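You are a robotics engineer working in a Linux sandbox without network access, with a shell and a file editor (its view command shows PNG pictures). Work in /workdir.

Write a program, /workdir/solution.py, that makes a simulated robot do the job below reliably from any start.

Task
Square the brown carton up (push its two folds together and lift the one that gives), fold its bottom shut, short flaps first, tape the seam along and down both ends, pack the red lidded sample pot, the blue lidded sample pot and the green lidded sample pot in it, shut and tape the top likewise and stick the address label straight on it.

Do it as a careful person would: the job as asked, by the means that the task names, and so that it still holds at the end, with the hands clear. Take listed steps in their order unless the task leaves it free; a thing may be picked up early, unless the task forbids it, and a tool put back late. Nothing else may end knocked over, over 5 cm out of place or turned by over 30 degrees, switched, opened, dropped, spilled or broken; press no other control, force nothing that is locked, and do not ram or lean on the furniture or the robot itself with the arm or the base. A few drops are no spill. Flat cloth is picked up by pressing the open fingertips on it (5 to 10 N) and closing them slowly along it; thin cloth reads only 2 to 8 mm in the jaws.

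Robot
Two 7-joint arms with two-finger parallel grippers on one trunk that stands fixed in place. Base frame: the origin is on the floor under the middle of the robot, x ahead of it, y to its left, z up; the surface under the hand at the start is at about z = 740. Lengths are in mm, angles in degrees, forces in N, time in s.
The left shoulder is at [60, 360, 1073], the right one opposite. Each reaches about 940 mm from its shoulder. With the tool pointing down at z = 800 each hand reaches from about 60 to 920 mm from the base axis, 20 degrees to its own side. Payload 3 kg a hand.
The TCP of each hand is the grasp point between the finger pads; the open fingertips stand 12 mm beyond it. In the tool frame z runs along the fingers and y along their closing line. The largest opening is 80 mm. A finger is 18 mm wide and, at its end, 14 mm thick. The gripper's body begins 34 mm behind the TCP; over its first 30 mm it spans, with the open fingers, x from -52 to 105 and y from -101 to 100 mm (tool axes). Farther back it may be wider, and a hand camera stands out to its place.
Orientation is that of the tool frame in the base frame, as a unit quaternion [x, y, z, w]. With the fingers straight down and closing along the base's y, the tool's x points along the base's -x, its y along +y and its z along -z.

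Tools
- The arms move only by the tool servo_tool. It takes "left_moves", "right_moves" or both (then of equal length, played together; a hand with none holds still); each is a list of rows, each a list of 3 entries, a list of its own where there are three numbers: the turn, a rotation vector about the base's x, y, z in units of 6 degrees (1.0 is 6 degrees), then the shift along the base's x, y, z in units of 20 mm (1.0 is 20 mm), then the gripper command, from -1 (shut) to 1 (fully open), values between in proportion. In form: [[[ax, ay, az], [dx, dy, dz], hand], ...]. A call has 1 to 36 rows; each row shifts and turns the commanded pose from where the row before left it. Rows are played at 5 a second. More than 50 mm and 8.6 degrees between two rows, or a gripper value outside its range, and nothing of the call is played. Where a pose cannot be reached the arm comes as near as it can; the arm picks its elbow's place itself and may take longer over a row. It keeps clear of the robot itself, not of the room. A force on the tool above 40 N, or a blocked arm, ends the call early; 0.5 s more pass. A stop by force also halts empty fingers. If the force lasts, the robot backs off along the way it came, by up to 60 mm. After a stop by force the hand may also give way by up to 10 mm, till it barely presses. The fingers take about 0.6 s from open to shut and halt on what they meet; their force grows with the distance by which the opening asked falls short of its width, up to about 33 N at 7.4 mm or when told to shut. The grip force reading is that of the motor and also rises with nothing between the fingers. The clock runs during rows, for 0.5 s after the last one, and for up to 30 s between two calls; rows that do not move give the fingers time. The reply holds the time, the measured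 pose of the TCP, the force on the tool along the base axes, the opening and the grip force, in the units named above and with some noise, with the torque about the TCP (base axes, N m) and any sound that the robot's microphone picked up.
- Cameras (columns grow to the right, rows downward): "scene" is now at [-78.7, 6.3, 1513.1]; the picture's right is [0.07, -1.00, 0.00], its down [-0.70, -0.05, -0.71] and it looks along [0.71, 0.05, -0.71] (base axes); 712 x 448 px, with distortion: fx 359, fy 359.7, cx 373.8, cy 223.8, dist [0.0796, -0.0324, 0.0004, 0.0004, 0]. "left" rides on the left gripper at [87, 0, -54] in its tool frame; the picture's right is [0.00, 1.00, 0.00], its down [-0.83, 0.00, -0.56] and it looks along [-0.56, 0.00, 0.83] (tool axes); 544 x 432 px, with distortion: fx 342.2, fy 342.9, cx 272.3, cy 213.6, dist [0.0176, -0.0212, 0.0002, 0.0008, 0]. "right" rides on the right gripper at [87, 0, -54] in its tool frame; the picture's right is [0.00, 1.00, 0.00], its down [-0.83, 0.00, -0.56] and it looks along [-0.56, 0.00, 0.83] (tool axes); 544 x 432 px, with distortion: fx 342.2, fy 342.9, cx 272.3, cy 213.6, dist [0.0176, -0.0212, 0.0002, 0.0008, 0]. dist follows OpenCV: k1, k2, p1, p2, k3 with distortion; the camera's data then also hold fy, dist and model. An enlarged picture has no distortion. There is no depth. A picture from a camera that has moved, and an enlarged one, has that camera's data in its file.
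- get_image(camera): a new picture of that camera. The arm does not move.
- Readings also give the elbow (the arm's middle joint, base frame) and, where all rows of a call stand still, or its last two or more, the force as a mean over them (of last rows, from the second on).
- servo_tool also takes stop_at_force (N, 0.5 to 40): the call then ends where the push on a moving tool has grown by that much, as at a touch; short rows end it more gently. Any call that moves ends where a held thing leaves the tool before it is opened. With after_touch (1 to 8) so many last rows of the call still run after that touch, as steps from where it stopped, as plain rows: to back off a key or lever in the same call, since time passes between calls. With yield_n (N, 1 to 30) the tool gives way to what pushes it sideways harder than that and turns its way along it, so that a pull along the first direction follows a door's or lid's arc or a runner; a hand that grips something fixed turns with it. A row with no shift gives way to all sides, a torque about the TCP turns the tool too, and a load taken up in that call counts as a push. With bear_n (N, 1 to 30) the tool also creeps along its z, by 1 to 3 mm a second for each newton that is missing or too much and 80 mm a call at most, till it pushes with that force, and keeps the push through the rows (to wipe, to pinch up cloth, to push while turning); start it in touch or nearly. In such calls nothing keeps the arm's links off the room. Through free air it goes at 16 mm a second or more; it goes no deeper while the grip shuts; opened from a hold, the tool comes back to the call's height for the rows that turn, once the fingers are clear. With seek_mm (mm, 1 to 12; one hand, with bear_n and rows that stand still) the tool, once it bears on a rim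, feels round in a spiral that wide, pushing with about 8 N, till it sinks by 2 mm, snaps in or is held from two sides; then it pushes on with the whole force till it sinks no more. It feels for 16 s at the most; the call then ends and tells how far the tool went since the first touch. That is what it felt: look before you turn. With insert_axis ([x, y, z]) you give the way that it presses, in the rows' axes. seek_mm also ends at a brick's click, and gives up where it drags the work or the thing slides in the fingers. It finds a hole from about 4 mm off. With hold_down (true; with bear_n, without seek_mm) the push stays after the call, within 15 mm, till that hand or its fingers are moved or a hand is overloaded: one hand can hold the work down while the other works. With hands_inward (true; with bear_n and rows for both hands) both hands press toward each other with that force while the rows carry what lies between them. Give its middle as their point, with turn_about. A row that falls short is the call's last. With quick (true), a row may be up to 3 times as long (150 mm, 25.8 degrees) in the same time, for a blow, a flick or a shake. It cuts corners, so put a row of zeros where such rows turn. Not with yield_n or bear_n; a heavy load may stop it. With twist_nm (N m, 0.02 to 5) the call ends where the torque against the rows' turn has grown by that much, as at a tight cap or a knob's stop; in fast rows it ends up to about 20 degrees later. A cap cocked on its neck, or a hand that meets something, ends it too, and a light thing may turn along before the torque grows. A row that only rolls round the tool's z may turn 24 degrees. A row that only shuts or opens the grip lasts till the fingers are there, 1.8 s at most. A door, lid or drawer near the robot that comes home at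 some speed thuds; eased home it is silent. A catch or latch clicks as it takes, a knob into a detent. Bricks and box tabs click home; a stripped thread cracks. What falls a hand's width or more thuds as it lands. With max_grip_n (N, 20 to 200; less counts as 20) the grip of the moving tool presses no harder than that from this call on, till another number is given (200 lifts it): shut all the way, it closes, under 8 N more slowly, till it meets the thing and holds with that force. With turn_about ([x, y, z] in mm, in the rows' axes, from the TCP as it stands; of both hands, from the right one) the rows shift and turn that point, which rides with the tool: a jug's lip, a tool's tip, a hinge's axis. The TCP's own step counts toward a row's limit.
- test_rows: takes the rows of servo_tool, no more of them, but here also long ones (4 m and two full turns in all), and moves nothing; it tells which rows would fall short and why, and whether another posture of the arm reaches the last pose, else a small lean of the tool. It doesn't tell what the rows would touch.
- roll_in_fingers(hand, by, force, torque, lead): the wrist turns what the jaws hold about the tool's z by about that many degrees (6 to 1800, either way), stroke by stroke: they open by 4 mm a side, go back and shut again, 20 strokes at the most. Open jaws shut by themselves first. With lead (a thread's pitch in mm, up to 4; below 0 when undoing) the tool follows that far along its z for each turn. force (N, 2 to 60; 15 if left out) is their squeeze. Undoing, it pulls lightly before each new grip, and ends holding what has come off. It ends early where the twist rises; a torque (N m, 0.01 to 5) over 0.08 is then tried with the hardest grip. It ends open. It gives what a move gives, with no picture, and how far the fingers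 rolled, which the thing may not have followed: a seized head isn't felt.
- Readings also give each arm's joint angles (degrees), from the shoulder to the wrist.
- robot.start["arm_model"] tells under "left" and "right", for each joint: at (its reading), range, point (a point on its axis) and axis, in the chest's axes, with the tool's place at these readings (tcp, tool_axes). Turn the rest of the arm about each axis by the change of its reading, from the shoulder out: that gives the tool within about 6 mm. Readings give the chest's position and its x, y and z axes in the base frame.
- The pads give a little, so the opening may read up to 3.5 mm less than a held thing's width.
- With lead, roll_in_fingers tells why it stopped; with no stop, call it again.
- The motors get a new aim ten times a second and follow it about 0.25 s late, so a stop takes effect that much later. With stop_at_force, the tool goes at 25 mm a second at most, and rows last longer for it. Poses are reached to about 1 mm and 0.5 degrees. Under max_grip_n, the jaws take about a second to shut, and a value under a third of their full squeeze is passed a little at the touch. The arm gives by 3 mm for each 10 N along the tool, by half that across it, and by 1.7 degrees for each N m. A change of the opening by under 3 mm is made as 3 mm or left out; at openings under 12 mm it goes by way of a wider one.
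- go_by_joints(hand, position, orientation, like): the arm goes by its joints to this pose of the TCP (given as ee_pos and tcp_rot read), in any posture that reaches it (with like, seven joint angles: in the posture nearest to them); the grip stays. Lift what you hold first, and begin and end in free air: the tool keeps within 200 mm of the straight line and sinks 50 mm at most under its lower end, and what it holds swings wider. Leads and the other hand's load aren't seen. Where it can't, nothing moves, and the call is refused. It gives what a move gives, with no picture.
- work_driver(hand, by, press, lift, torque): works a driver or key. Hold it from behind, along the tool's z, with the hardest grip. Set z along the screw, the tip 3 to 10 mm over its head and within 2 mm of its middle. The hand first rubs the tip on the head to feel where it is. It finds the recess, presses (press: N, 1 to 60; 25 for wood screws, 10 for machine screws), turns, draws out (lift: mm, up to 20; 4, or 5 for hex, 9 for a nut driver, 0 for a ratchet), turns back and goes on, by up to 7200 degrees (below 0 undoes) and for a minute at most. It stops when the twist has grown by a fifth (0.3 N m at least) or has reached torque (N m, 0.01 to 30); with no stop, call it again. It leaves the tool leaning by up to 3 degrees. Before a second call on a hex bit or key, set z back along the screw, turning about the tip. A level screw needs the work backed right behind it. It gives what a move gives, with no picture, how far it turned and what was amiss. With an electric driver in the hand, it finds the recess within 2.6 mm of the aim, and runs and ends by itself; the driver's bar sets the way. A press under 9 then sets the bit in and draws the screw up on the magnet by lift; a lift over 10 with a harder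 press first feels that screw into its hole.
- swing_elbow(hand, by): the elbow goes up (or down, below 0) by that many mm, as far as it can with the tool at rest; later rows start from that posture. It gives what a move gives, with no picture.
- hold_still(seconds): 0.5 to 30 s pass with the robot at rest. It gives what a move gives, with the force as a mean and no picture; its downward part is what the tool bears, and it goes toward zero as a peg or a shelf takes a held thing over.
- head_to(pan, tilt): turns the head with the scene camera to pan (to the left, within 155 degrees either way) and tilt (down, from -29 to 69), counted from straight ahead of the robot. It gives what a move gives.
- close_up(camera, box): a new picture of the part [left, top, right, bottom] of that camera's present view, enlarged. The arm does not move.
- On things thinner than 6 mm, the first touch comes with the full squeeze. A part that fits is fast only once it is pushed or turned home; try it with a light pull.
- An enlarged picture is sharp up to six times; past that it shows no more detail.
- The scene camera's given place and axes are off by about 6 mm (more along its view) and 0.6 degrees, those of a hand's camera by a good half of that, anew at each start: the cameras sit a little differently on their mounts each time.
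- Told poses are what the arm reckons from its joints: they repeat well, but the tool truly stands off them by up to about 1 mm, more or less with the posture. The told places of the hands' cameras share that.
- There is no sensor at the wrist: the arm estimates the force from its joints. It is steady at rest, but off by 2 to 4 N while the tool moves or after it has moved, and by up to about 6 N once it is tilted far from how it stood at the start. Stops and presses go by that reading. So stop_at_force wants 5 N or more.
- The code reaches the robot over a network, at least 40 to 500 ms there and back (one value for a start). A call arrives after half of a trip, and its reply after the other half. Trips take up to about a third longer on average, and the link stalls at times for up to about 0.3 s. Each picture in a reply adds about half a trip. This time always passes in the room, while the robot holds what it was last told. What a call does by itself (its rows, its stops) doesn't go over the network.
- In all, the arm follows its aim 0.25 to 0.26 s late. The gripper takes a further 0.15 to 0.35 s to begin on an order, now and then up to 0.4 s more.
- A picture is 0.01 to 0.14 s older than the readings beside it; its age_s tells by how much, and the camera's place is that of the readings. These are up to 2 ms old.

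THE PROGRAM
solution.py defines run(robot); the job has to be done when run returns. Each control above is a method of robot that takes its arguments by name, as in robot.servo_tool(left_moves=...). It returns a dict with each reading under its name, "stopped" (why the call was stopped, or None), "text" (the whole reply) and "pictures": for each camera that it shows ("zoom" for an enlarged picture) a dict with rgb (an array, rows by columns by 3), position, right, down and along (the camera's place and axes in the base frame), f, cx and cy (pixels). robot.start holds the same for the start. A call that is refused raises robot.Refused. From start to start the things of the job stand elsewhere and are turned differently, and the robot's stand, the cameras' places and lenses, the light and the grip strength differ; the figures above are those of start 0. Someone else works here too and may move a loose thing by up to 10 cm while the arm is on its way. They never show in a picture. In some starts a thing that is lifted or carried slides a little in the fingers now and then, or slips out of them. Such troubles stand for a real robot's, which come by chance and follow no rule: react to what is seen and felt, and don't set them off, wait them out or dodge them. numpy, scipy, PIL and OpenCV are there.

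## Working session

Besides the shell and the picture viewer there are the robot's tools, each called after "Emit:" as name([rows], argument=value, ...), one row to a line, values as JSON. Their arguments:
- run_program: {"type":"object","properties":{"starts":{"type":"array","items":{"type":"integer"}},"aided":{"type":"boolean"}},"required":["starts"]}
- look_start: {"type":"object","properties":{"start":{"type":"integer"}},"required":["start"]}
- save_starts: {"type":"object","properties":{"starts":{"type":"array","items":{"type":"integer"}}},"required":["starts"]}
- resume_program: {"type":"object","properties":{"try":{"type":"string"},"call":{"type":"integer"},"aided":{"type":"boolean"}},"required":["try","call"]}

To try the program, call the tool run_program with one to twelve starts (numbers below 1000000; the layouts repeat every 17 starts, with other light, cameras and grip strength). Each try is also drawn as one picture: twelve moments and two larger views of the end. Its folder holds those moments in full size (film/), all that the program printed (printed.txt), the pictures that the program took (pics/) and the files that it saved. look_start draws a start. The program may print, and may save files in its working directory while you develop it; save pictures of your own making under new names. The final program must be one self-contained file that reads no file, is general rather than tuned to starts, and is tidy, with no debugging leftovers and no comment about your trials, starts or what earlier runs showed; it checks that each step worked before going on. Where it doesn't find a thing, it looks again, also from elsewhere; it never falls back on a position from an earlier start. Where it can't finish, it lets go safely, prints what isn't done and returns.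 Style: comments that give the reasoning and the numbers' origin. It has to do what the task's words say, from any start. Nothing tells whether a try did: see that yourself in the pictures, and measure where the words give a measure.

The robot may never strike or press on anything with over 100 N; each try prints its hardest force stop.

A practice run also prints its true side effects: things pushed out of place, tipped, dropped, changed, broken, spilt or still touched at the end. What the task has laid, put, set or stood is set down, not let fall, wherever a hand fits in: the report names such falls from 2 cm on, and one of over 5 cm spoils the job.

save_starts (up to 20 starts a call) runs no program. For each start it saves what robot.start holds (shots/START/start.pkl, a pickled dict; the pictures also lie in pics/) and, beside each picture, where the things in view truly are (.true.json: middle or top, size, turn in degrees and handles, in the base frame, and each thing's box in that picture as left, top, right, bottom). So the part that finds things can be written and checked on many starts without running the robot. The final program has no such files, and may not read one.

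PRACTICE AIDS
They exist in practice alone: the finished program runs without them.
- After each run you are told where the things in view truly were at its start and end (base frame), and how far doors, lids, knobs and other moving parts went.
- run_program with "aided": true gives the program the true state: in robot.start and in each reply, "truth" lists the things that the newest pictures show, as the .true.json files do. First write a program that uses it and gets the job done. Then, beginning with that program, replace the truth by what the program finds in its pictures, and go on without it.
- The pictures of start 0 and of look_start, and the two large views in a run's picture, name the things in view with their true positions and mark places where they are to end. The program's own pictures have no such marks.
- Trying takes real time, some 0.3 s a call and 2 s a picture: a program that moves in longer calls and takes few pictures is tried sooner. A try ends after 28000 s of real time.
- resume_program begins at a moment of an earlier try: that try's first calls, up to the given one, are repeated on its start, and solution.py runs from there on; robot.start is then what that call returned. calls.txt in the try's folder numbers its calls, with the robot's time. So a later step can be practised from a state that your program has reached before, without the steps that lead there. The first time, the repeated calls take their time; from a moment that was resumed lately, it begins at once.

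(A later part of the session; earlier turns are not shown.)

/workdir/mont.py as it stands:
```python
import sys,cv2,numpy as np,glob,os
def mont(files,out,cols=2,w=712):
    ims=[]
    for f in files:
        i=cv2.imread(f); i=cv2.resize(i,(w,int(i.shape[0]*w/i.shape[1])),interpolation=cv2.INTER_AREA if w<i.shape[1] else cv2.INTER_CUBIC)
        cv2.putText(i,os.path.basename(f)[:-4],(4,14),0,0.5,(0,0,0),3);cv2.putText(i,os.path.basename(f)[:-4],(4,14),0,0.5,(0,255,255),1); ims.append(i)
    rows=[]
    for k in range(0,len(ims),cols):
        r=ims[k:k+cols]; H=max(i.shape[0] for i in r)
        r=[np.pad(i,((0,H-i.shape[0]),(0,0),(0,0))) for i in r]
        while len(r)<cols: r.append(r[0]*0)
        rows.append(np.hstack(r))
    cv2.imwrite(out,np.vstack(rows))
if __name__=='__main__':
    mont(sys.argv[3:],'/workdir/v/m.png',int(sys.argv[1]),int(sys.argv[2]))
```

Emit:
run_program(starts=[95,96,97,98,99,100,101,102,103,106])

```text
start 95: the program ran to its end; ended at 893 s after 373 calls; force stops 0; side effects: none; picture: runs/137_start95/film.png
truly, at the start (base frame, mm): brown carton middle [675.0, 57.0, 742.0], turned -92.0 degrees; red lidded sample pot middle [587.0, -212.0, 770.0], turned -92.0 degrees; brown carton inside top [626.0, 59.0, 813.0], turned -92.0 degrees; blue lidded sample pot middle [667.0, -215.0, 770.0], turned -92.0 degrees; green lidded sample pot middle [746.0, -218.0, 770.0], turned -92.0 degrees; address label middle [757.0, 294.0, 823.0], turned -97.0 degrees; brown carton left bottom flap middle [589.0, 90.0, 748.0], turned to 0.0 degrees (shut 90.0, open 0.0); brown carton front bottom flap middle [584.0, 60.0, 742.0], turned to 0.0 degrees (shut 90.0, open 0.0); brown carton left wall middle [676.0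, 87.0, 748.0], turned to 2.0 degrees (shut 90.0, open 0.0); brown carton right bottom flap middle [583.0, -110.0, 744.0], turned to -0.0 degrees (shut 90.0, open 0.0); red tape gun middle [700.0, -341.0, 777.0], turned -2.0 degrees; brown carton back bottom flap middle [580.0, -80.0, 751.0], turned to 0.0 degrees (shut 90.0, open 0.0); label feeder middle [790.0, 290.0, 785.0], turned -97.0 degrees; sample board middle [708.0, -302.0, 744.0], turned -92.0 degrees; brown carton left top flap middle [764.0, 85.0, 748.0], turned to 0.0 degrees (shut 90.0, open 0.0); brown carton right wall middle [671.0, -113.0, 744.0], turned to 2.0 degrees (shut 90.0, open 0.0)
truly, at the end (base frame, mm): brown carton middle [655.0, -62.0, 797.0], turned 175.0 degrees; address label middle [656.0, 38.0, 855.0], turned -95.0 degrees; red tape gun middle [694.0, -335.0, 777.0], turned -3.0 degrees; sample board middle [708.0, -303.0, 744.0], turned -93.0 degrees; label feeder middle [792.0, 289.0, 785.0], turned -97.0 degrees; brown carton front top flap middle [658.0, -26.0, 853.0], turned to 90.2 degrees (shut 90.0, open 0.0); label board middle [776.0, 291.0, 744.0], turned -97.0 degrees; brown carton back top flap middle [657.0, 46.0, 853.0], turned to 90.3 degrees (shut 90.0, open 0.0); brown carton right top flap middle [592.0, 17.0, 849.0], turned to 90.0 degrees (shut 90.0, open 0.0); brown carton back wall middle [660.0, 82.0, 797.0], turned to 92.7 degrees (shut 90.0, open 0.0); brown carton left top flap middle [724.0, 3.0, 849.0], turned to 90.0 degrees (shut 90.0, open 0.0); brown carton right wall middle [556.0, 18.0, 797.0], turned to 87.3 degrees (shut 90.0, open 0.0)
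truly, parts that move: brown carton left bottom flap turns from 90 (shut) to 0 (open) degrees: 0 at the start, 0 to 172 on the way, 89.7 at the end; brown carton front bottom flap turns from 90 (shut) to 0 (open) degrees: 0 at the start, -0.1 to 90.4 on the way, 90 at the end; brown carton left wall turns from 90 (shut) to 0 (open) degrees: 2 at the start, 2 to 135 on the way, 87.3 at the end; brown carton right bottom flap turns from 90 (shut) to 0 (open) degrees: -0 at the start, -0 to 172 on the way, 89.7 at the end; brown carton back bottom flap turns from 90 (shut) to 0 (open) degrees: 0 at the start, 0 to 90.4 on the way, 90 at the end; brown carton left top flap turns from 90 (shut) to 0 (open) degrees: 0 at the start, -107.5 to 135.5 on the way, 90 at the end; brown carton right wall turns from 90 (shut) to 0 (open) degrees: 2 at the start, 2 to 135 on the way, 87.3 at the end; brown carton back wall turns from 90 (shut) to 0 (open) degrees: 178 at the start, 45 to 178 on the way, 92.7 at the end
The tape lies within 1 mm of the seam.
The tape lies within 1 mm of the seam.
The label lies 0 degrees off the line of the carton.
Done.

start 96: the program ran to its end; ended at 914 s after 373 calls; force stops 0; side effects: none; picture: runs/137_start96/film.png
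truly, at the start (base frame, mm): brown carton middle [705.0, 62.0, 742.0], turned -96.0 degrees; red lidded sample pot middle [589.0, -216.0, 770.0], turned -93.0 degrees; brown carton inside top [656.0, 66.0, 813.0], turned -96.0 degrees; blue lidded sample pot middle [669.0, -221.0, 770.0], turned -93.0 degrees; green lidded sample pot middle [749.0, -225.0, 770.0], turned -93.0 degrees; address label middle [675.0, 279.0, 823.0], turned -78.0 degrees; label feeder middle [707.0, 286.0, 785.0], turned -78.0 degrees; label board middle [691.0, 282.0, 744.0], turned -78.0 degrees; brown carton right bottom flap middle [602.0, -99.0, 744.0], turned to -0.0 degrees (shut 90.0, open 0.0); brown carton back bottom flap middle [601.0, -69.0, 751.0], turned to 0.0 degrees (shut 90.0, open 0.0); brown carton left bottom flap middle [621.0, 100.0, 748.0], turned to 0.0 degrees (shut 90.0, open 0.0); brown carton right wall middle [689.0, -108.0, 744.0], turned to 2.0 degrees (shut 90.0, open 0.0); brown carton left wall middle [708.0, 92.0, 748.0], turned to 2.0 degrees (shut 90.0, open 0.0); brown carton back wall middle [692.0, -78.0, 751.0], turned to 178.0 degrees (shut 90.0, open 0.0); brown carton front bottom flap middle [614.0, 70.0, 742.0], turned to 0.0 degrees (shut 90.0, open 0.0); sample board middle [709.0, -308.0, 744.0], turned -93.0 degrees
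truly, at the end (base frame, mm): brown carton middle [657.0, -67.0, 797.0], turned 176.0 degrees; address label middle [658.0, 37.0, 855.0], turned -94.0 degrees; label feeder middle [707.0, 286.0, 785.0], turned -78.0 degrees; red tape gun middle [695.0, -348.0, 778.0], turned -3.0 degrees; sample board middle [708.0, -308.0, 745.0], turned -93.0 degrees; label board middle [691.0, 282.0, 744.0], turned -78.0 degrees; brown carton front top flap middle [660.0, -31.0, 853.0], turned to 90.2 degrees (shut 90.0, open 0.0); brown carton right top flap middle [593.0, 11.0, 849.0], turned to 89.9 degrees (shut 90.0, open 0.0); brown carton back top flap middle [659.0, 41.0, 853.0], turned to 90.2 degrees (shut 90.0, open 0.0); brown carton back wall middle [662.0, 77.0, 797.0], turned to 92.8 degrees (shut 90.0, open 0.0); brown carton left top flap middle [725.0, -2.0, 849.0], turned to 89.9 degrees (shut 90.0, open 0.0); brown carton right wall middle [558.0, 13.0, 797.0], turned to 87.2 degrees (shut 90.0, open 0.0)
truly, parts that move: brown carton right bottom flap turns from 90 (shut) to 0 (open) degrees: -0 at the start, -0 to 172 on the way, 89.7 at the end; brown carton back bottom flap turns from 90 (shut) to 0 (open) degrees: 0 at the start, 0 to 90.4 on the way, 90 at the end; brown carton left bottom flap turns from 90 (shut) to 0 (open) degrees: 0 at the start, 0 to 172 on the way, 89.7 at the end; brown carton right wall turns from 90 (shut) to 0 (open) degrees: 2 at the start, 2 to 135 on the way, 87.2 at the end; brown carton left wall turns from 90 (shut) to 0 (open) degrees: 2 at the start, 2 to 135 on the way, 87.2 at the end; brown carton back wall turns from 90 (shut) to 0 (open) degrees: 178 at the start, 45 to 178 on the way, 92.8 at the end; brown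 carton front bottom flap turns from 90 (shut) to 0 (open) degrees: 0 at the start, -0.2 to 90.4 on the way, 90 at the end; brown carton right top flap turns from 90 (shut) to 0 (open) degrees: -0 at the start, -109.9 to 139.6 on the way, 89.9 at the end
The tape lies within 1 mm of the seam.
The tape lies within 1 mm of the seam.
The label lies 0 degrees off the line of the carton.
Done.

start 97: the program ran to its end; ended at 838 s after 372 calls; force stops 0; side effects: none; picture: runs/137_start97/film.png
truly, at the start (base frame, mm): brown carton middle [693.0, 78.0, 742.0], turned -85.0 degrees; red lidded sample pot middle [580.0, -227.0, 770.0], turned -88.0 degrees; brown carton inside top [643.0, 73.0, 813.0], turned -85.0 degrees; blue lidded sample pot middle [660.0, -224.0, 770.0], turned -88.0 degrees; green lidded sample pot middle [739.0, -222.0, 770.0], turned -88.0 degrees; address label middle [728.0, 318.0, 823.0], turned -111.0 degrees; brown carton right bottom flap middle [621.0, -99.0, 744.0], turned to -0.0 degrees (shut 90.0, open 0.0); brown carton back bottom flap middle [614.0, -70.0, 751.0], turned to 0.0 degrees (shut 90.0, open 0.0); red tape gun middle [701.0, -348.0, 777.0], turned 2.0 degrees; sample board middle [708.0, -308.0, 744.0], turned -88.0 degrees; brown carton left bottom flap middle [603.0, 100.0, 748.0], turned to 0.0 degrees (shut 90.0, open 0.0); brown carton right wall middle [708.0, -92.0, 744.0], turned to 2.0 degrees (shut 90.0, open 0.0); brown carton front bottom flap middle [602.0, 70.0, 742.0], turned to 0.0 degrees (shut 90.0, open 0.0); brown carton back wall middle [705.0, -62.0, 751.0], turned to 178.0 degrees (shut 90.0, open 0.0); brown carton left wall middle [690.0, 108.0, 748.0],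 turned to 2.0 degrees (shut 90.0, open 0.0); label feeder middle [758.0, 306.0, 785.0], turned -111.0 degrees
truly, at the end (base frame, mm): brown carton middle [657.0, -77.0, 797.0], turned 176.0 degrees; address label middle [658.0, 23.0, 855.0], turned -95.0 degrees; red tape gun middle [700.0, -349.0, 777.0], turned 1.0 degrees; label feeder middle [758.0, 306.0, 785.0], turned -111.0 degrees; sample board middle [708.0, -308.0, 745.0], turned -88.0 degrees; brown carton front top flap middle [660.0, -41.0, 853.0], turned to 90.2 degrees (shut 90.0, open 0.0); label board middle [743.0, 312.0, 744.0], turned -111.0 degrees; brown carton right top flap middle [593.0, 2.0, 849.0], turned to 89.9 degrees (shut 90.0, open 0.0); brown carton left top flap middle [725.0, -12.0, 849.0], turned to 89.9 degrees (shut 90.0, open 0.0); brown carton back top flap middle [659.0, 31.0, 853.0], turned to 90.3 degrees (shut 90.0, open 0.0); brown carton back wall middle [661.0, 67.0, 797.0], turned to 92.8 degrees (shut 90.0, open 0.0); brown carton right wall middle [558.0, 3.0, 797.0], turned to 87.2 degrees (shut 90.0, open 0.0)
truly, parts that move: brown carton right bottom flap turns from 90 (shut) to 0 (open) degrees: -0 at the start, -0 to 172 on the way, 89.7 at the end; brown carton back bottom flap turns from 90 (shut) to 0 (open) degrees: 0 at the start, 0 to 90.4 on the way, 90 at the end; brown carton left bottom flap turns from 90 (shut) to 0 (open) degrees: 0 at the start, 0 to 172 on the way, 89.7 at the end; brown carton right wall turns from 90 (shut) to 0 (open) degrees: 2 at the start, 2 to 135 on the way, 87.2 at the end; brown carton front bottom flap turns from 90 (shut) to 0 (open) degrees: 0 at the start, -0.2 to 90.3 on the way, 90 at the end; brown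 carton back wall turns from 90 (shut) to 0 (open) degrees: 178 at the start, 45 to 178 on the way, 92.8 at the end; brown carton left wall turns from 90 (shut) to 0 (open) degrees: 2 at the start, 2 to 135 on the way, 87.2 at the end; brown carton left top flap turns from 90 (shut) to 0 (open) degrees: 0 at the start, -105.8 to 137.7 on the way, 89.9 at the end
The tape lies within 1 mm of the seam.
The tape lies within 0 mm of the seam.
The label lies 0 degrees off the line of the carton.
Done.

start 98: the program ran to its end; ended at 1168 s after 461 calls; force stops 0; side effects: none; picture: runs/137_start98/film.png
truly, at the start (base frame, mm): brown carton middle [675.0, 62.0, 742.0], turned -95.0 degrees; red lidded sample pot middle [572.0, -240.0, 770.0], turned -89.0 degrees; brown carton inside top [625.0, 66.0, 813.0], turned -95.0 degrees; blue lidded sample pot middle [652.0, -238.0, 770.0], turned -89.0 degrees; green lidded sample pot middle [732.0, -237.0, 770.0], turned -89.0 degrees; address label middle [715.0, 286.0, 823.0], turned -66.0 degrees; brown carton left bottom flap middle [590.0, 99.0, 748.0], turned to 0.0 degrees (shut 90.0, open 0.0); brown carton front bottom flap middle [584.0, 69.0, 742.0], turned to 0.0 degrees (shut 90.0, open 0.0); brown carton left wall middle [677.0, 92.0, 748.0], turned to 2.0 degrees (shut 90.0, open 0.0); label feeder middle [745.0, 300.0, 785.0], turned -66.0 degrees; label board middle [730.0, 293.0, 744.0], turned -66.0 degrees; brown carton left top flap middle [764.0, 85.0, 748.0], turned to 0.0 degrees (shut 90.0, open 0.0); brown carton back bottom flap middle [572.0, -70.0, 751.0], turned to 0.0 degrees (shut 90.0, open 0.0); brown carton front top flap middle [766.0, 55.0, 742.0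], turned to 0.0 degrees (shut 90.0, open 0.0); red tape gun middle [692.0, -362.0, 777.0], turned 1.0 degrees; brown carton back wall middle [663.0, -77.0, 751.0], turned to 178.0 degrees (shut 90.0, open 0.0)
truly, at the end (base frame, mm): brown carton middle [660.0, -91.0, 797.0], turned 179.0 degrees; address label middle [656.0, 8.0, 855.0], turned -92.0 degrees; red tape gun middle [689.0, -364.0, 777.0], turned 1.0 degrees; label feeder middle [744.0, 300.0, 785.0], turned -66.0 degrees; sample board middle [697.0, -323.0, 744.0], turned -89.0 degrees; brown carton front top flap middle [661.0, -56.0, 853.0], turned to 90.2 degrees (shut 90.0, open 0.0); label board middle [730.0, 293.0, 744.0], turned -66.0 degrees; brown carton right top flap middle [592.0, -17.0, 849.0], turned to 89.9 degrees (shut 90.0, open 0.0); brown carton left top flap middle [725.0, -23.0, 849.0], turned to 89.9 degrees (shut 90.0, open 0.0); brown carton right wall middle [557.0, -17.0, 797.0], turned to 87.2 degrees (shut 90.0, open 0.0); brown carton back top flap middle [656.0, 16.0, 853.0], turned to 90.2 degrees (shut 90.0, open 0.0); brown carton back wall middle [657.0, 52.0, 797.0], turned to 92.8 degrees (shut 90.0, open 0.0)
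truly, parts that move: brown carton left bottom flap turns from 90 (shut) to 0 (open) degrees: 0 at the start, 0 to 172 on the way, 89.7 at the end; brown carton front bottom flap turns from 90 (shut) to 0 (open) degrees: 0 at the start, -0.4 to 90.4 on the way, 90 at the end; brown carton left wall turns from 90 (shut) to 0 (open) degrees: 2 at the start, 2 to 135 on the way, 87.2 at the end; brown carton left top flap turns from 90 (shut) to 0 (open) degrees: 0 at the start, -107.8 to 134.5 on the way, 89.9 at the end; brown carton back bottom flap turns from 90 (shut) to 0 (open) degrees: 0 at the start, 0 to 90.4 on the way, 90 at the end; brown carton front top flap turns from 90 (shut) to 0 (open) degrees: 0 at the start, -125 to 90.3 on the way, 90.2 at the end; brown carton back wall turns from 90 (shut) to 0 (open) degrees: 178 at the start, 45 to 178 on the way, 92.8 at the end; brown carton right bottom flap turns from 90 (shut) to 0 (open) degrees: -0 at the start, -0 to 172 on the way, 89.7 at the end
The tape lies within 0 mm of the seam.
Trying again: the tape does not run along the seam from wall to wall in one piece.
The tape lies within 1 mm of the seam.
The label lies 0 degrees off the line of the carton.
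Done.

start 99: the program ran to its end; ended at 912 s after 372 calls; force stops 0; side effects: none; picture: runs/137_start99/film.png
truly, at the start (base frame, mm): brown carton middle [697.0, 70.0, 742.0], turned -97.0 degrees; red lidded sample pot middle [572.0, -253.0, 769.0], turned -90.0 degrees; brown carton inside top [648.0, 76.0, 813.0], turned -97.0 degrees; blue lidded sample pot middle [652.0, -253.0, 769.0], turned -90.0 degrees; green lidded sample pot middle [732.0, -254.0, 769.0], turned -90.0 degrees; address label middle [706.0, 328.0, 823.0], turned -80.0 degrees; brown carton right bottom flap middle [589.0, -88.0, 744.0], turned to -0.0 degrees (shut 90.0, open 0.0); brown carton back bottom flap middle [589.0, -58.0, 751.0], turned to 0.0 degrees (shut 90.0, open 0.0); red tape gun middle [690.0, -378.0, 777.0], turned 0.0 degrees; brown carton right wall middle [676.0, -99.0, 744.0], turned to 2.0 degrees (shut 90.0, open 0.0); sample board middle [697.0, -339.0, 744.0], turned -90.0 degrees; brown carton back wall middle [680.0, -69.0, 751.0], turned to 178.0 degrees (shut 90.0, open 0.0); brown carton left bottom flap middle [615.0, 111.0, 748.0], turned to 0.0 degrees (shut 90.0, open 0.0); brown carton front bottom flap middle [607.0, 81.0, 742.0], turned to 0.0 degrees (shut 90.0, open 0.0); brown carton right top flap middle [763.0, -110.0, 744.0], turned to -0.0 degrees (shut 90.0, open 0.0); brown carton back top flap middle [771.0, -80.0, 751.0], turned to 0.0 degrees (shut 90.0, open 0.0)
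truly, at the end (base frame, mm): brown carton middle [663.0, -105.0, 797.0], turned 180.0 degrees; address label middle [657.0, -2.0, 855.0], turned -91.0 degrees; red tape gun middle [683.0, -379.0, 777.0], turned 0.0 degrees; label feeder middle [738.0, 334.0, 785.0], turned -80.0 degrees; brown carton front top flap middle [663.0, -70.0, 853.0], turned to 90.2 degrees (shut 90.0, open 0.0); sample board middle [697.0, -339.0, 744.0], turned -90.0 degrees; label board middle [722.0, 331.0, 744.0], turned -80.0 degrees; brown carton right top flap middle [594.0, -32.0, 849.0], turned to 89.9 degrees (shut 90.0, open 0.0); brown carton left top flap middle [726.0, -35.0, 849.0], turned to 89.9 degrees (shut 90.0, open 0.0); brown carton right wall middle [558.0, -33.0, 797.0], turned to 87.2 degrees (shut 90.0, open 0.0); brown carton back top flap middle [657.0, 3.0, 853.0], turned to 90.2 degrees (shut 90.0, open 0.0)
truly, parts that move: brown carton right bottom flap turns from 90 (shut) to 0 (open) degrees: -0 at the start, -0 to 172 on the way, 89.7 at the end; brown carton back bottom flap turns from 90 (shut) to 0 (open) degrees: 0 at the start, 0 to 90.4 on the way, 90 at the end; brown carton right wall turns from 90 (shut) to 0 (open) degrees: 2 at the start, 2 to 135 on the way, 87.2 at the end; brown carton back wall turns from 90 (shut) to 0 (open) degrees: 178 at the start, 45 to 178 on the way, 92.8 at the end; brown carton left bottom flap turns from 90 (shut) to 0 (open) degrees: 0 at the start, 0 to 172 on the way, 89.7 at the end; brown carton front bottom flap turns from 90 (shut) to 0 (open) degrees: 0 at the start, -0.2 to 90.4 on the way, 90 at the end; brown carton right top flap turns from 90 (shut) to 0 (open) degrees: -0 at the start, -109.5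 to 139.1 on the way, 89.9 at the end; brown carton back top flap turns from 90 (shut) to 0 (open) degrees: 0 at the start, -122.2 to 90.5 on the way, 90.2 at the end
The tape lies within 0 mm of the seam.
The tape lies within 0 mm of the seam.
The label lies 0 degrees off the line of the carton.
Done.

start 100: the program ran to its end; ended at 879 s after 381 calls; force stops 0; side effects: none; picture: runs/137_start100/film.png
truly, at the start (base frame, mm): brown carton middle [735.0, 50.0, 742.0], turned -86.0 degrees; red lidded sample pot middle [574.0, -250.0, 770.0], turned -85.0 degrees; brown carton inside top [686.0, 46.0, 813.0], turned -86.0 degrees; blue lidded sample pot middle [654.0, -243.0, 770.0], turned -85.0 degrees; green lidded sample pot middle [733.0, -236.0, 770.0], turned -85.0 degrees; address label middle [646.0, 283.0, 823.0], turned -94.0 degrees; label feeder middle [679.0, 281.0, 785.0], turned -94.0 degrees; brown carton left bottom flap middle [646.0, 73.0, 748.0], turned to 0.0 degrees (shut 90.0, open 0.0); red tape gun middle [703.0, -364.0, 777.0], turned 5.0 degrees; sample board middle [706.0, -324.0, 744.0], turned -85.0 degrees; brown carton front bottom flap middle [644.0, 43.0, 742.0], turned to 0.0 degrees (shut 90.0, open 0.0); brown carton right bottom flap middle [660.0, -126.0, 744.0], turned to -0.0 degrees (shut 90.0, open 0.0); label board middle [663.0, 282.0, 744.0], turned -94.0 degrees; brown carton back bottom flap middle [654.0, -96.0, 751.0], turned to 0.0 degrees (shut 90.0, open 0.0); brown carton left wall middle [733.0, 80.0, 748.0], turned to 2.0 degrees (shut 90.0, open 0.0); brown carton right wall middle [748.0, -120.0, 744.0], turned to 2.0 degrees (shut 90.0, open 0.0)
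truly, at the end (base frame, mm): brown carton middle [663.0, -102.0, 797.0], turned 180.0 degrees; address label middle [659.0, 1.0, 855.0], turned -90.0 degrees; label feeder middle [679.0, 281.0, 785.0], turned -94.0 degrees; red tape gun middle [691.0, -366.0, 777.0], turned 5.0 degrees; brown carton front top flap middle [663.0, -67.0, 853.0], turned to 90.2 degrees (shut 90.0, open 0.0); label board middle [663.0, 282.0, 744.0], turned -94.0 degrees; sample board middle [707.0, -324.0, 744.0], turned -85.0 degrees; brown carton right top flap middle [594.0, -29.0, 849.0], turned to 89.9 degrees (shut 90.0, open 0.0); brown carton left top flap middle [726.0, -32.0, 849.0], turned to 89.9 degrees (shut 90.0, open 0.0); brown carton right wall middle [558.0, -30.0, 797.0], turned to 87.2 degrees (shut 90.0, open 0.0); brown carton back top flap middle [657.0, 6.0, 853.0], turned to 90.2 degrees (shut 90.0, open 0.0)
truly, parts that move: brown carton left bottom flap turns from 90 (shut) to 0 (open) degrees: 0 at the start, 0 to 172 on the way, 89.7 at the end; brown carton front bottom flap turns from 90 (shut) to 0 (open) degrees: 0 at the start, 0 to 90.4 on the way, 90 at the end; brown carton right bottom flap turns from 90 (shut) to 0 (open) degrees: -0 at the start, -0 to 172 on the way, 89.7 at the end; brown carton back bottom flap turns from 90 (shut) to 0 (open) degrees: 0 at the start, 0 to 90.4 on the way, 90 at the end; brown carton left wall turns from 90 (shut) to 0 (open) degrees: 2 at the start, 2 to 135 on the way, 87.2 at the end; brown carton right wall turns from 90 (shut) to 0 (open) degrees: 2 at the start, 2 to 135 on the way, 87.2 at the end; brown carton back wall turns from 90 (shut) to 0 (open) degrees: 178 at the start, 45 to 178 on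 the way, 92.8 at the end; brown carton left top flap turns from 90 (shut) to 0 (open) degrees: 0 at the start, -105 to 133.5 on the way, 89.9 at the end
The tape lies within 0 mm of the seam.
The tape lies within 0 mm of the seam.
The label lies 0 degrees off the line of the carton.
Done.

start 101: the program ran to its end; ended at 930 s after 370 calls; force stops 0; side effects: none; picture: runs/137_start101/film.png
truly, at the start (base frame, mm): brown carton middle [692.0, 73.0, 742.0], turned -87.0 degrees; red lidded sample pot middle [574.0, -241.0, 770.0], turned -90.0 degrees; brown carton inside top [643.0, 70.0, 813.0], turned -87.0 degrees; blue lidded sample pot middle [654.0, -241.0, 770.0], turned -90.0 degrees; green lidded sample pot middle [734.0, -240.0, 770.0], turned -90.0 degrees; address label middle [684.0, 306.0, 823.0], turned -100.0 degrees; brown carton left bottom flap middle [604.0, 99.0, 748.0], turned to 0.0 degrees (shut 90.0, open 0.0); label feeder middle [717.0, 300.0, 785.0], turned -100.0 degrees; brown carton front bottom flap middle [601.0, 68.0, 742.0], turned to 0.0 degrees (shut 90.0, open 0.0); brown carton left wall middle [691.0, 103.0, 748.0], turned to 2.0 degrees (shut 90.0, open 0.0); label board middle [701.0, 303.0, 744.0], turned -100.0 degrees; brown carton left top flap middle [778.0, 107.0, 748.0], turned to 0.0 degrees (shut 90.0, open 0.0); brown carton front top flap middle [784.0, 77.0, 742.0], turned to 0.0 degrees (shut 90.0, open 0.0); brown carton back bottom flap middle [608.0, -71.0, 751.0], turned to 0.0 degrees (shut 90.0, open 0.0); brown carton back wall middle [699.0, -67.0, 751.0], turned to 178.0 degrees (shut 90.0, open 0.0); brown carton right bottom flap middle [614.0, -101.0, 744.0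], turned to -0.0 degrees (shut 90.0, open 0.0)
truly, at the end (base frame, mm): brown carton middle [660.0, -88.0, 797.0], turned 178.0 degrees; address label middle [655.0, 17.0, 855.0], turned -93.0 degrees; red tape gun middle [688.0, -364.0, 777.0], turned 0.0 degrees; label feeder middle [717.0, 300.0, 785.0], turned -100.0 degrees; sample board middle [700.0, -325.0, 744.0], turned -90.0 degrees; brown carton front top flap middle [662.0, -52.0, 853.0], turned to 90.2 degrees (shut 90.0, open 0.0); label board middle [702.0, 303.0, 744.0], turned -100.0 degrees; brown carton right top flap middle [594.0, -12.0, 849.0], turned to 89.9 degrees (shut 90.0, open 0.0); brown carton left top flap middle [726.0, -20.0, 849.0], turned to 89.9 degrees (shut 90.0, open 0.0); brown carton right wall middle [558.0, -13.0, 797.0], turned to 87.2 degrees (shut 90.0, open 0.0); brown carton back top flap middle [658.0, 20.0, 853.0], turned to 90.3 degrees (shut 90.0, open 0.0); brown carton back wall middle [659.0, 56.0, 797.0], turned to 92.8 degrees (shut 90.0, open 0.0)
truly, parts that move: brown carton left bottom flap turns from 90 (shut) to 0 (open) degrees: 0 at the start, 0 to 172 on the way, 89.7 at the end; brown carton front bottom flap turns from 90 (shut) to 0 (open) degrees: 0 at the start, -0.1 to 90.4 on the way, 90 at the end; brown carton left wall turns from 90 (shut) to 0 (open) degrees: 2 at the start, 2 to 135 on the way, 87.2 at the end; brown carton left top flap turns from 90 (shut) to 0 (open) degrees: 0 at the start, -107 to 137.4 on the way, 89.9 at the end; brown carton front top flap turns from 90 (shut) to 0 (open) degrees: 0 at the start, -123.3 to 90.3 on the way, 90.2 at the end; brown carton back bottom flap turns from 90 (shut) to 0 (open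) degrees: 0 at the start, 0 to 90.4 on the way, 90 at the end; brown carton back wall turns from 90 (shut) to 0 (open) degrees: 178 at the start, 45 to 178 on the way, 92.8 at the end; brown carton right bottom flap turns from 90 (shut) to 0 (open) degrees: -0 at the start, -0 to 172 on the way, 89.7 at the end
The tape lies within 0 mm of the seam.
The tape lies within 1 mm of the seam.
The label lies 0 degrees off the line of the carton.
Done.

start 102: the program ran to its end; ended at 842 s after 372 calls; force stops 0; side effects: none; picture: runs/137_start102/film.png
truly, at the start (base frame, mm): brown carton middle [676.0, 52.0, 742.0], turned -86.0 degrees; red lidded sample pot middle [581.0, -239.0, 770.0], turned -89.0 degrees; brown carton inside top [626.0, 49.0, 813.0], turned -86.0 degrees; blue lidded sample pot middle [661.0, -238.0, 770.0], turned -89.0 degrees; green lidded sample pot middle [741.0, -236.0, 770.0], turned -89.0 degrees; address label middle [678.0, 265.0, 823.0], turned -79.0 degrees; brown carton left bottom flap middle [587.0, 77.0, 748.0], turned to 0.0 degrees (shut 90.0, open 0.0); brown carton front bottom flap middle [585.0, 46.0, 742.0], turned to 0.0 degrees (shut 90.0, open 0.0); brown carton left wall middle [674.0, 82.0, 748.0], turned to 2.0 degrees (shut 90.0, open 0.0); label feeder middle [711.0, 271.0, 785.0], turned -79.0 degrees; label board middle [695.0, 268.0, 744.0], turned -79.0 degrees; brown carton back bottom flap middle [594.0, -93.0, 751.0], turned to 0.0 degrees (shut 90.0, open 0.0); brown carton left top flap middle [761.0, 88.0, 748.0], turned to 0.0 degrees (shut 90.0, open 0.0); brown carton front top flap middle [767.0, 59.0, 742.0], turned to 0.0 degrees (shut 90.0, open 0.0);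 brown carton right bottom flap middle [600.0, -123.0, 744.0], turned to -0.0 degrees (shut 90.0, open 0.0); brown carton back wall middle [685.0, -87.0, 751.0], turned to 178.0 degrees (shut 90.0, open 0.0)
truly, at the end (base frame, mm): brown carton middle [660.0, -93.0, 797.0], turned 178.0 degrees; address label middle [655.0, 7.0, 855.0], turned -92.0 degrees; red tape gun middle [691.0, -366.0, 777.0], turned 1.0 degrees; label feeder middle [712.0, 271.0, 785.0], turned -79.0 degrees; sample board middle [708.0, -322.0, 744.0], turned -89.0 degrees; brown carton front top flap middle [661.0, -58.0, 853.0], turned to 90.2 degrees (shut 90.0, open 0.0); label board middle [696.0, 268.0, 744.0], turned -79.0 degrees; brown carton right top flap middle [593.0, -18.0, 849.0], turned to 90.0 degrees (shut 90.0, open 0.0); brown carton left top flap middle [725.0, -25.0, 849.0], turned to 90.0 degrees (shut 90.0, open 0.0); brown carton right wall middle [557.0, -18.0, 797.0], turned to 87.3 degrees (shut 90.0, open 0.0); brown carton back top flap middle [657.0, 15.0, 853.0], turned to 90.3 degrees (shut 90.0, open 0.0); brown carton back wall middle [658.0, 50.0, 797.0], turned to 92.7 degrees (shut 90.0, open 0.0)
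truly, parts that move: brown carton left bottom flap turns from 90 (shut) to 0 (open) degrees: 0 at the start, 0 to 172 on the way, 89.7 at the end; brown carton front bottom flap turns from 90 (shut) to 0 (open) degrees: 0 at the start, -0.2 to 90.3 on the way, 90 at the end; brown carton left wall turns from 90 (shut) to 0 (open) degrees: 2 at the start, 2 to 135 on the way, 87.3 at the end; brown carton back bottom flap turns from 90 (shut) to 0 (open) degrees: 0 at the start, 0 to 90.4 on the way, 90 at the end; brown carton left top flap turns from 90 (shut) to 0 (open) degrees: 0 at the start, -107.6 to 136.6 on the way, 90 at the end; brown carton front top flap turns from 90 (shut) to 0 (open) degrees: 0 at the start, -124.3 to 90.3 on the way, 90.2 at the end; brown carton right bottom flap turns from 90 (shut) to 0 (open) degrees: -0 at the start, -0 to 172 on the way, 89.7 at the end; brown carton back wall turns from 90 (shut) to 0 (open) degrees: 178 at the start, 45 to 178 on the way, 92.7 at the end
The tape lies within 0 mm of the seam.
The tape lies within 0 mm of the seam.
The label lies 0 degrees off the line of the carton.
Done.

start 103: the program ran to its end; ended at 852 s after 374 calls; force stops 0; side effects: none; picture: runs/137_start103/film.png
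truly, at the start (base frame, mm): brown carton middle [714.0, 65.0, 742.0], turned -94.0 degrees; red lidded sample pot middle [594.0, -214.0, 770.0], turned -96.0 degrees; brown carton inside top [665.0, 68.0, 813.0], turned -94.0 degrees; blue lidded sample pot middle [673.0, -222.0, 770.0], turned -96.0 degrees; green lidded sample pot middle [752.0, -230.0, 770.0], turned -96.0 degrees; address label middle [689.0, 310.0, 823.0], turned -83.0 degrees; brown carton right bottom flap middle [615.0, -99.0, 744.0], turned to -0.0 degrees (shut 90.0, open 0.0); brown carton back bottom flap middle [613.0, -68.0, 751.0], turned to 0.0 degrees (shut 90.0, open 0.0); red tape gun middle [698.0, -350.0, 777.0], turned -6.0 degrees; brown carton right wall middle [702.0, -105.0, 744.0], turned to 2.0 degrees (shut 90.0, open 0.0); sample board middle [709.0, -311.0, 744.0], turned -96.0 degrees; brown carton back wall middle [704.0, -75.0, 751.0], turned to 178.0 degrees (shut 90.0, open 0.0); brown carton right top flap middle [789.0, -111.0, 744.0], turned to -0.0 degrees (shut 90.0, open 0.0); brown carton left bottom flap middle [629.0, 101.0, 748.0], turned to 0.0 degrees (shut 90.0, open 0.0); label feeder middle [722.0, 314.0, 785.0], turned -83.0 degrees; brown carton back top flap middle [795.0, -81.0, 751.0], turned to 0.0 degrees (shut 90.0, open 0.0)
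truly, at the end (base frame, mm): brown carton middle [656.0, -65.0, 797.0], turned 175.0 degrees; address label middle [660.0, 38.0, 855.0], turned -95.0 degrees; red tape gun middle [692.0, -344.0, 777.0], turned -6.0 degrees; label feeder middle [723.0, 314.0, 785.0], turned -82.0 degrees; sample board middle [709.0, -312.0, 744.0], turned -96.0 degrees; label board middle [708.0, 312.0, 744.0], turned -82.0 degrees; brown carton front top flap middle [659.0, -29.0, 853.0], turned to 90.2 degrees (shut 90.0, open 0.0); brown carton right top flap middle [593.0, 14.0, 849.0], turned to 89.9 degrees (shut 90.0, open 0.0); brown carton back top flap middle [659.0, 43.0, 853.0], turned to 90.2 degrees (shut 90.0, open 0.0); brown carton back wall middle [662.0, 79.0, 797.0], turned to 92.8 degrees (shut 90.0, open 0.0); brown carton left top flap middle [725.0, 0.0, 849.0], turned to 89.9 degrees (shut 90.0, open 0.0); brown carton right wall middle [558.0, 16.0, 797.0], turned to 87.2 degrees (shut 90.0, open 0.0)
truly, parts that move: brown carton right bottom flap turns from 90 (shut) to 0 (open) degrees: -0 at the start, -0 to 172 on the way, 89.7 at the end; brown carton back bottom flap turns from 90 (shut) to 0 (open) degrees: 0 at the start, 0 to 90.4 on the way, 90 at the end; brown carton right wall turns from 90 (shut) to 0 (open) degrees: 2 at the start, 2 to 135 on the way, 87.2 at the end; brown carton back wall turns from 90 (shut) to 0 (open) degrees: 178 at the start, 45 to 178 on the way, 92.8 at the end; brown carton right top flap turns from 90 (shut) to 0 (open) degrees: -0 at the start, -107.9 to 138.7 on the way, 89.9 at the end; brown carton left bottom flap turns from 90 (shut) to 0 (open) degrees: 0 at the start, 0 to 172 on the way, 89.7 at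 the end; brown carton back top flap turns from 90 (shut) to 0 (open) degrees: 0 at the start, -124.5 to 90.5 on the way, 90.2 at the end; brown carton left wall turns from 90 (shut) to 0 (open) degrees: 2 at the start, 2 to 135 on the way, 87.2 at the end
The tape lies within 2 mm of the seam.
The tape lies within 0 mm of the seam.
The label lies 0 degrees off the line of the carton.
Done.

start 106: the program ran to its end; ended at 844 s after 375 calls; force stops 0; side effects: none; picture: runs/137_start106/film.png
truly, at the start (base frame, mm): brown carton middle [710.0, 177.0, 742.0], turned -90.0 degrees; red lidded sample pot middle [577.0, -132.0, 770.0], turned -89.0 degrees; brown carton inside top [660.0, 176.0, 813.0], turned -90.0 degrees; blue lidded sample pot middle [657.0, -130.0, 770.0], turned -89.0 degrees; green lidded sample pot middle [737.0, -129.0, 770.0], turned -89.0 degrees; address label middle [690.0, 437.0, 823.0], turned -89.0 degrees; brown carton left bottom flap middle [622.0, 206.0, 748.0], turned to 0.0 degrees (shut 90.0, open 0.0); red tape gun middle [698.0, -254.0, 777.0], turned 1.0 degrees; brown carton front bottom flap middle [619.0, 176.0, 742.0], turned to 0.0 degrees (shut 90.0, open 0.0); sample board middle [704.0, -214.0, 744.0], turned -89.0 degrees; brown carton right bottom flap middle [623.0, 6.0, 744.0], turned to -0.0 degrees (shut 90.0, open 0.0); brown carton left wall middle [710.0, 207.0, 748.0], turned to 2.0 degrees (shut 90.0, open 0.0); brown carton back bottom flap middle [619.0, 36.0, 751.0], turned to 0.0 degrees (shut 90.0, open 0.0); label feeder middle [723.0, 438.0, 785.0], turned -89.0 degrees; brown carton right wall middle [711.0, 6.0, 744.0], turned to 2.0 degrees (shut 90.0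, open 0.0); brown carton back wall middle [711.0, 37.0, 751.0], turned to 178.0 degrees (shut 90.0, open 0.0)
truly, at the end (base frame, mm): brown carton middle [645.0, 25.0, 797.0], turned 166.0 degrees; address label middle [664.0, 125.0, 855.0], turned -104.0 degrees; label feeder middle [724.0, 437.0, 785.0], turned -89.0 degrees; brown carton back top flap middle [665.0, 131.0, 853.0], turned to 90.2 degrees (shut 90.0, open 0.0); red tape gun middle [696.0, -253.0, 777.0], turned 1.0 degrees; brown carton right top flap middle [595.0, 113.0, 849.0], turned to 89.9 degrees (shut 90.0, open 0.0); brown carton back wall middle [673.0, 166.0, 797.0], turned to 92.8 degrees (shut 90.0, open 0.0); label board middle [708.0, 437.0, 744.0], turned -89.0 degrees; brown carton right wall middle [560.0, 120.0, 797.0], turned to 87.2 degrees (shut 90.0, open 0.0); sample board middle [704.0, -215.0, 744.0], turned -89.0 degrees; brown carton front top flap middle [653.0, 60.0, 853.0], turned to 90.2 degrees (shut 90.0, open 0.0); brown carton left top flap middle [723.0, 78.0, 849.0], turned to 89.9 degrees (shut 90.0, open 0.0); brown carton right bottom flap middle [595.0, 113.0, 745.0], turned to 89.7 degrees (shut 90.0, open 0.0)
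truly, parts that move: brown carton left bottom flap turns from 90 (shut) to 0 (open) degrees: 0 at the start, 0 to 172 on the way, 89.7 at the end; brown carton front bottom flap turns from 90 (shut) to 0 (open) degrees: 0 at the start, -0.1 to 90.4 on the way, 90 at the end; brown carton right bottom flap turns from 90 (shut) to 0 (open) degrees: -0 at the start, -0 to 172 on the way, 89.7 at the end; brown carton left wall turns from 90 (shut) to 0 (open) degrees: 2 at the start, 2 to 135 on the way, 87.2 at the end; brown carton back bottom flap turns from 90 (shut) to 0 (open) degrees: 0 at the start, 0 to 90.4 on the way, 90 at the end; brown carton right wall turns from 90 (shut) to 0 (open) degrees: 2 at the start, 2 to 135 on the way, 87.2 at the end; brown carton back wall turns from 90 (shut) to 0 (open) degrees: 178 at the start, 45 to 178 on the way, 92.8 at the end; brown carton left top flap turns from 90 (shut) to 0 (open) degrees: 0 at the start, -106.3 to 135.3 on the way, 89.9 at the end
The tape lies within 0 mm of the seam.
The tape lies within 0 mm of the seam.
The label lies 0 degrees off the line of the carton.
Done.
```

```bash
cd /workdir && cmp solution.py solution_v5.py && echo same && cat endpics.py && ls -d */ | head -50
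```

```text
same
import sys,glob,re,os
from mont import mont
def go(runs,out='v/m.png'):
    files=[]
    for r in runs:
        P=sorted(glob.glob(f'runs/{r}/pics/*.png'))
        num=lambda i:int(os.path.basename(P[i])[:3])
        trip=[i for i in range(2,len(P)) if 'zoom' in P[i] and 'right' in P[i-1] and 'left' in P[i-2]]
        pairs=[i for i in trip if i-3 in trip and num(i)-num(i-3)<=6 and num(i)>170]     # a look followed by a check
        bot,packed,top=pairs[0],pairs[1],pairs[2]
        files+=[P[bot],P[packed-1],P[top-1],P[trip[-1]],P[trip[-1]-2]]
    mont(files,out,5,330)
if __name__=='__main__': go(sys.argv[1:])
pics/
runs/
shots/
src/
src_v1/
src_v2/
src_v4/
src_v5/
start0/
v/
```

```bash
cd /workdir && python3 endpics.py 137_start95 137_start96 137_start97 137_start99 137_start100 && cp v/m.png v/m1.png && python3 endpics.py 137_start101 137_start102 137_start103 137_start106 && cp v/m.png v/m2.png; ls runs | grep ^137; cat runs/137_start98/printed.txt; ls runs/137_start98 runs/137_start98/film
```

```text
137_start100
137_start101
137_start102
137_start103
137_start106
137_start95
137_start96
137_start97
137_start98
137_start99
The tape lies within 0 mm of the seam.
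Trying again: the tape does not run along the seam from wall to wall in one piece.
The tape lies within 1 mm of the seam.
The label lies 0 degrees off the line of the carton.
Done.
runs/137_start98:
calls.txt
film
film.png
pics
printed.txt
solution.py

runs/137_start98/film:
00_0s.png
01_49s.png
02_81s.png
03_126s.png
04_185s.png
05_277s.png
06_349s.png
07_496s.png
08_691s.png
09_909s.png
10_1013s.png
11_1168s.png
```

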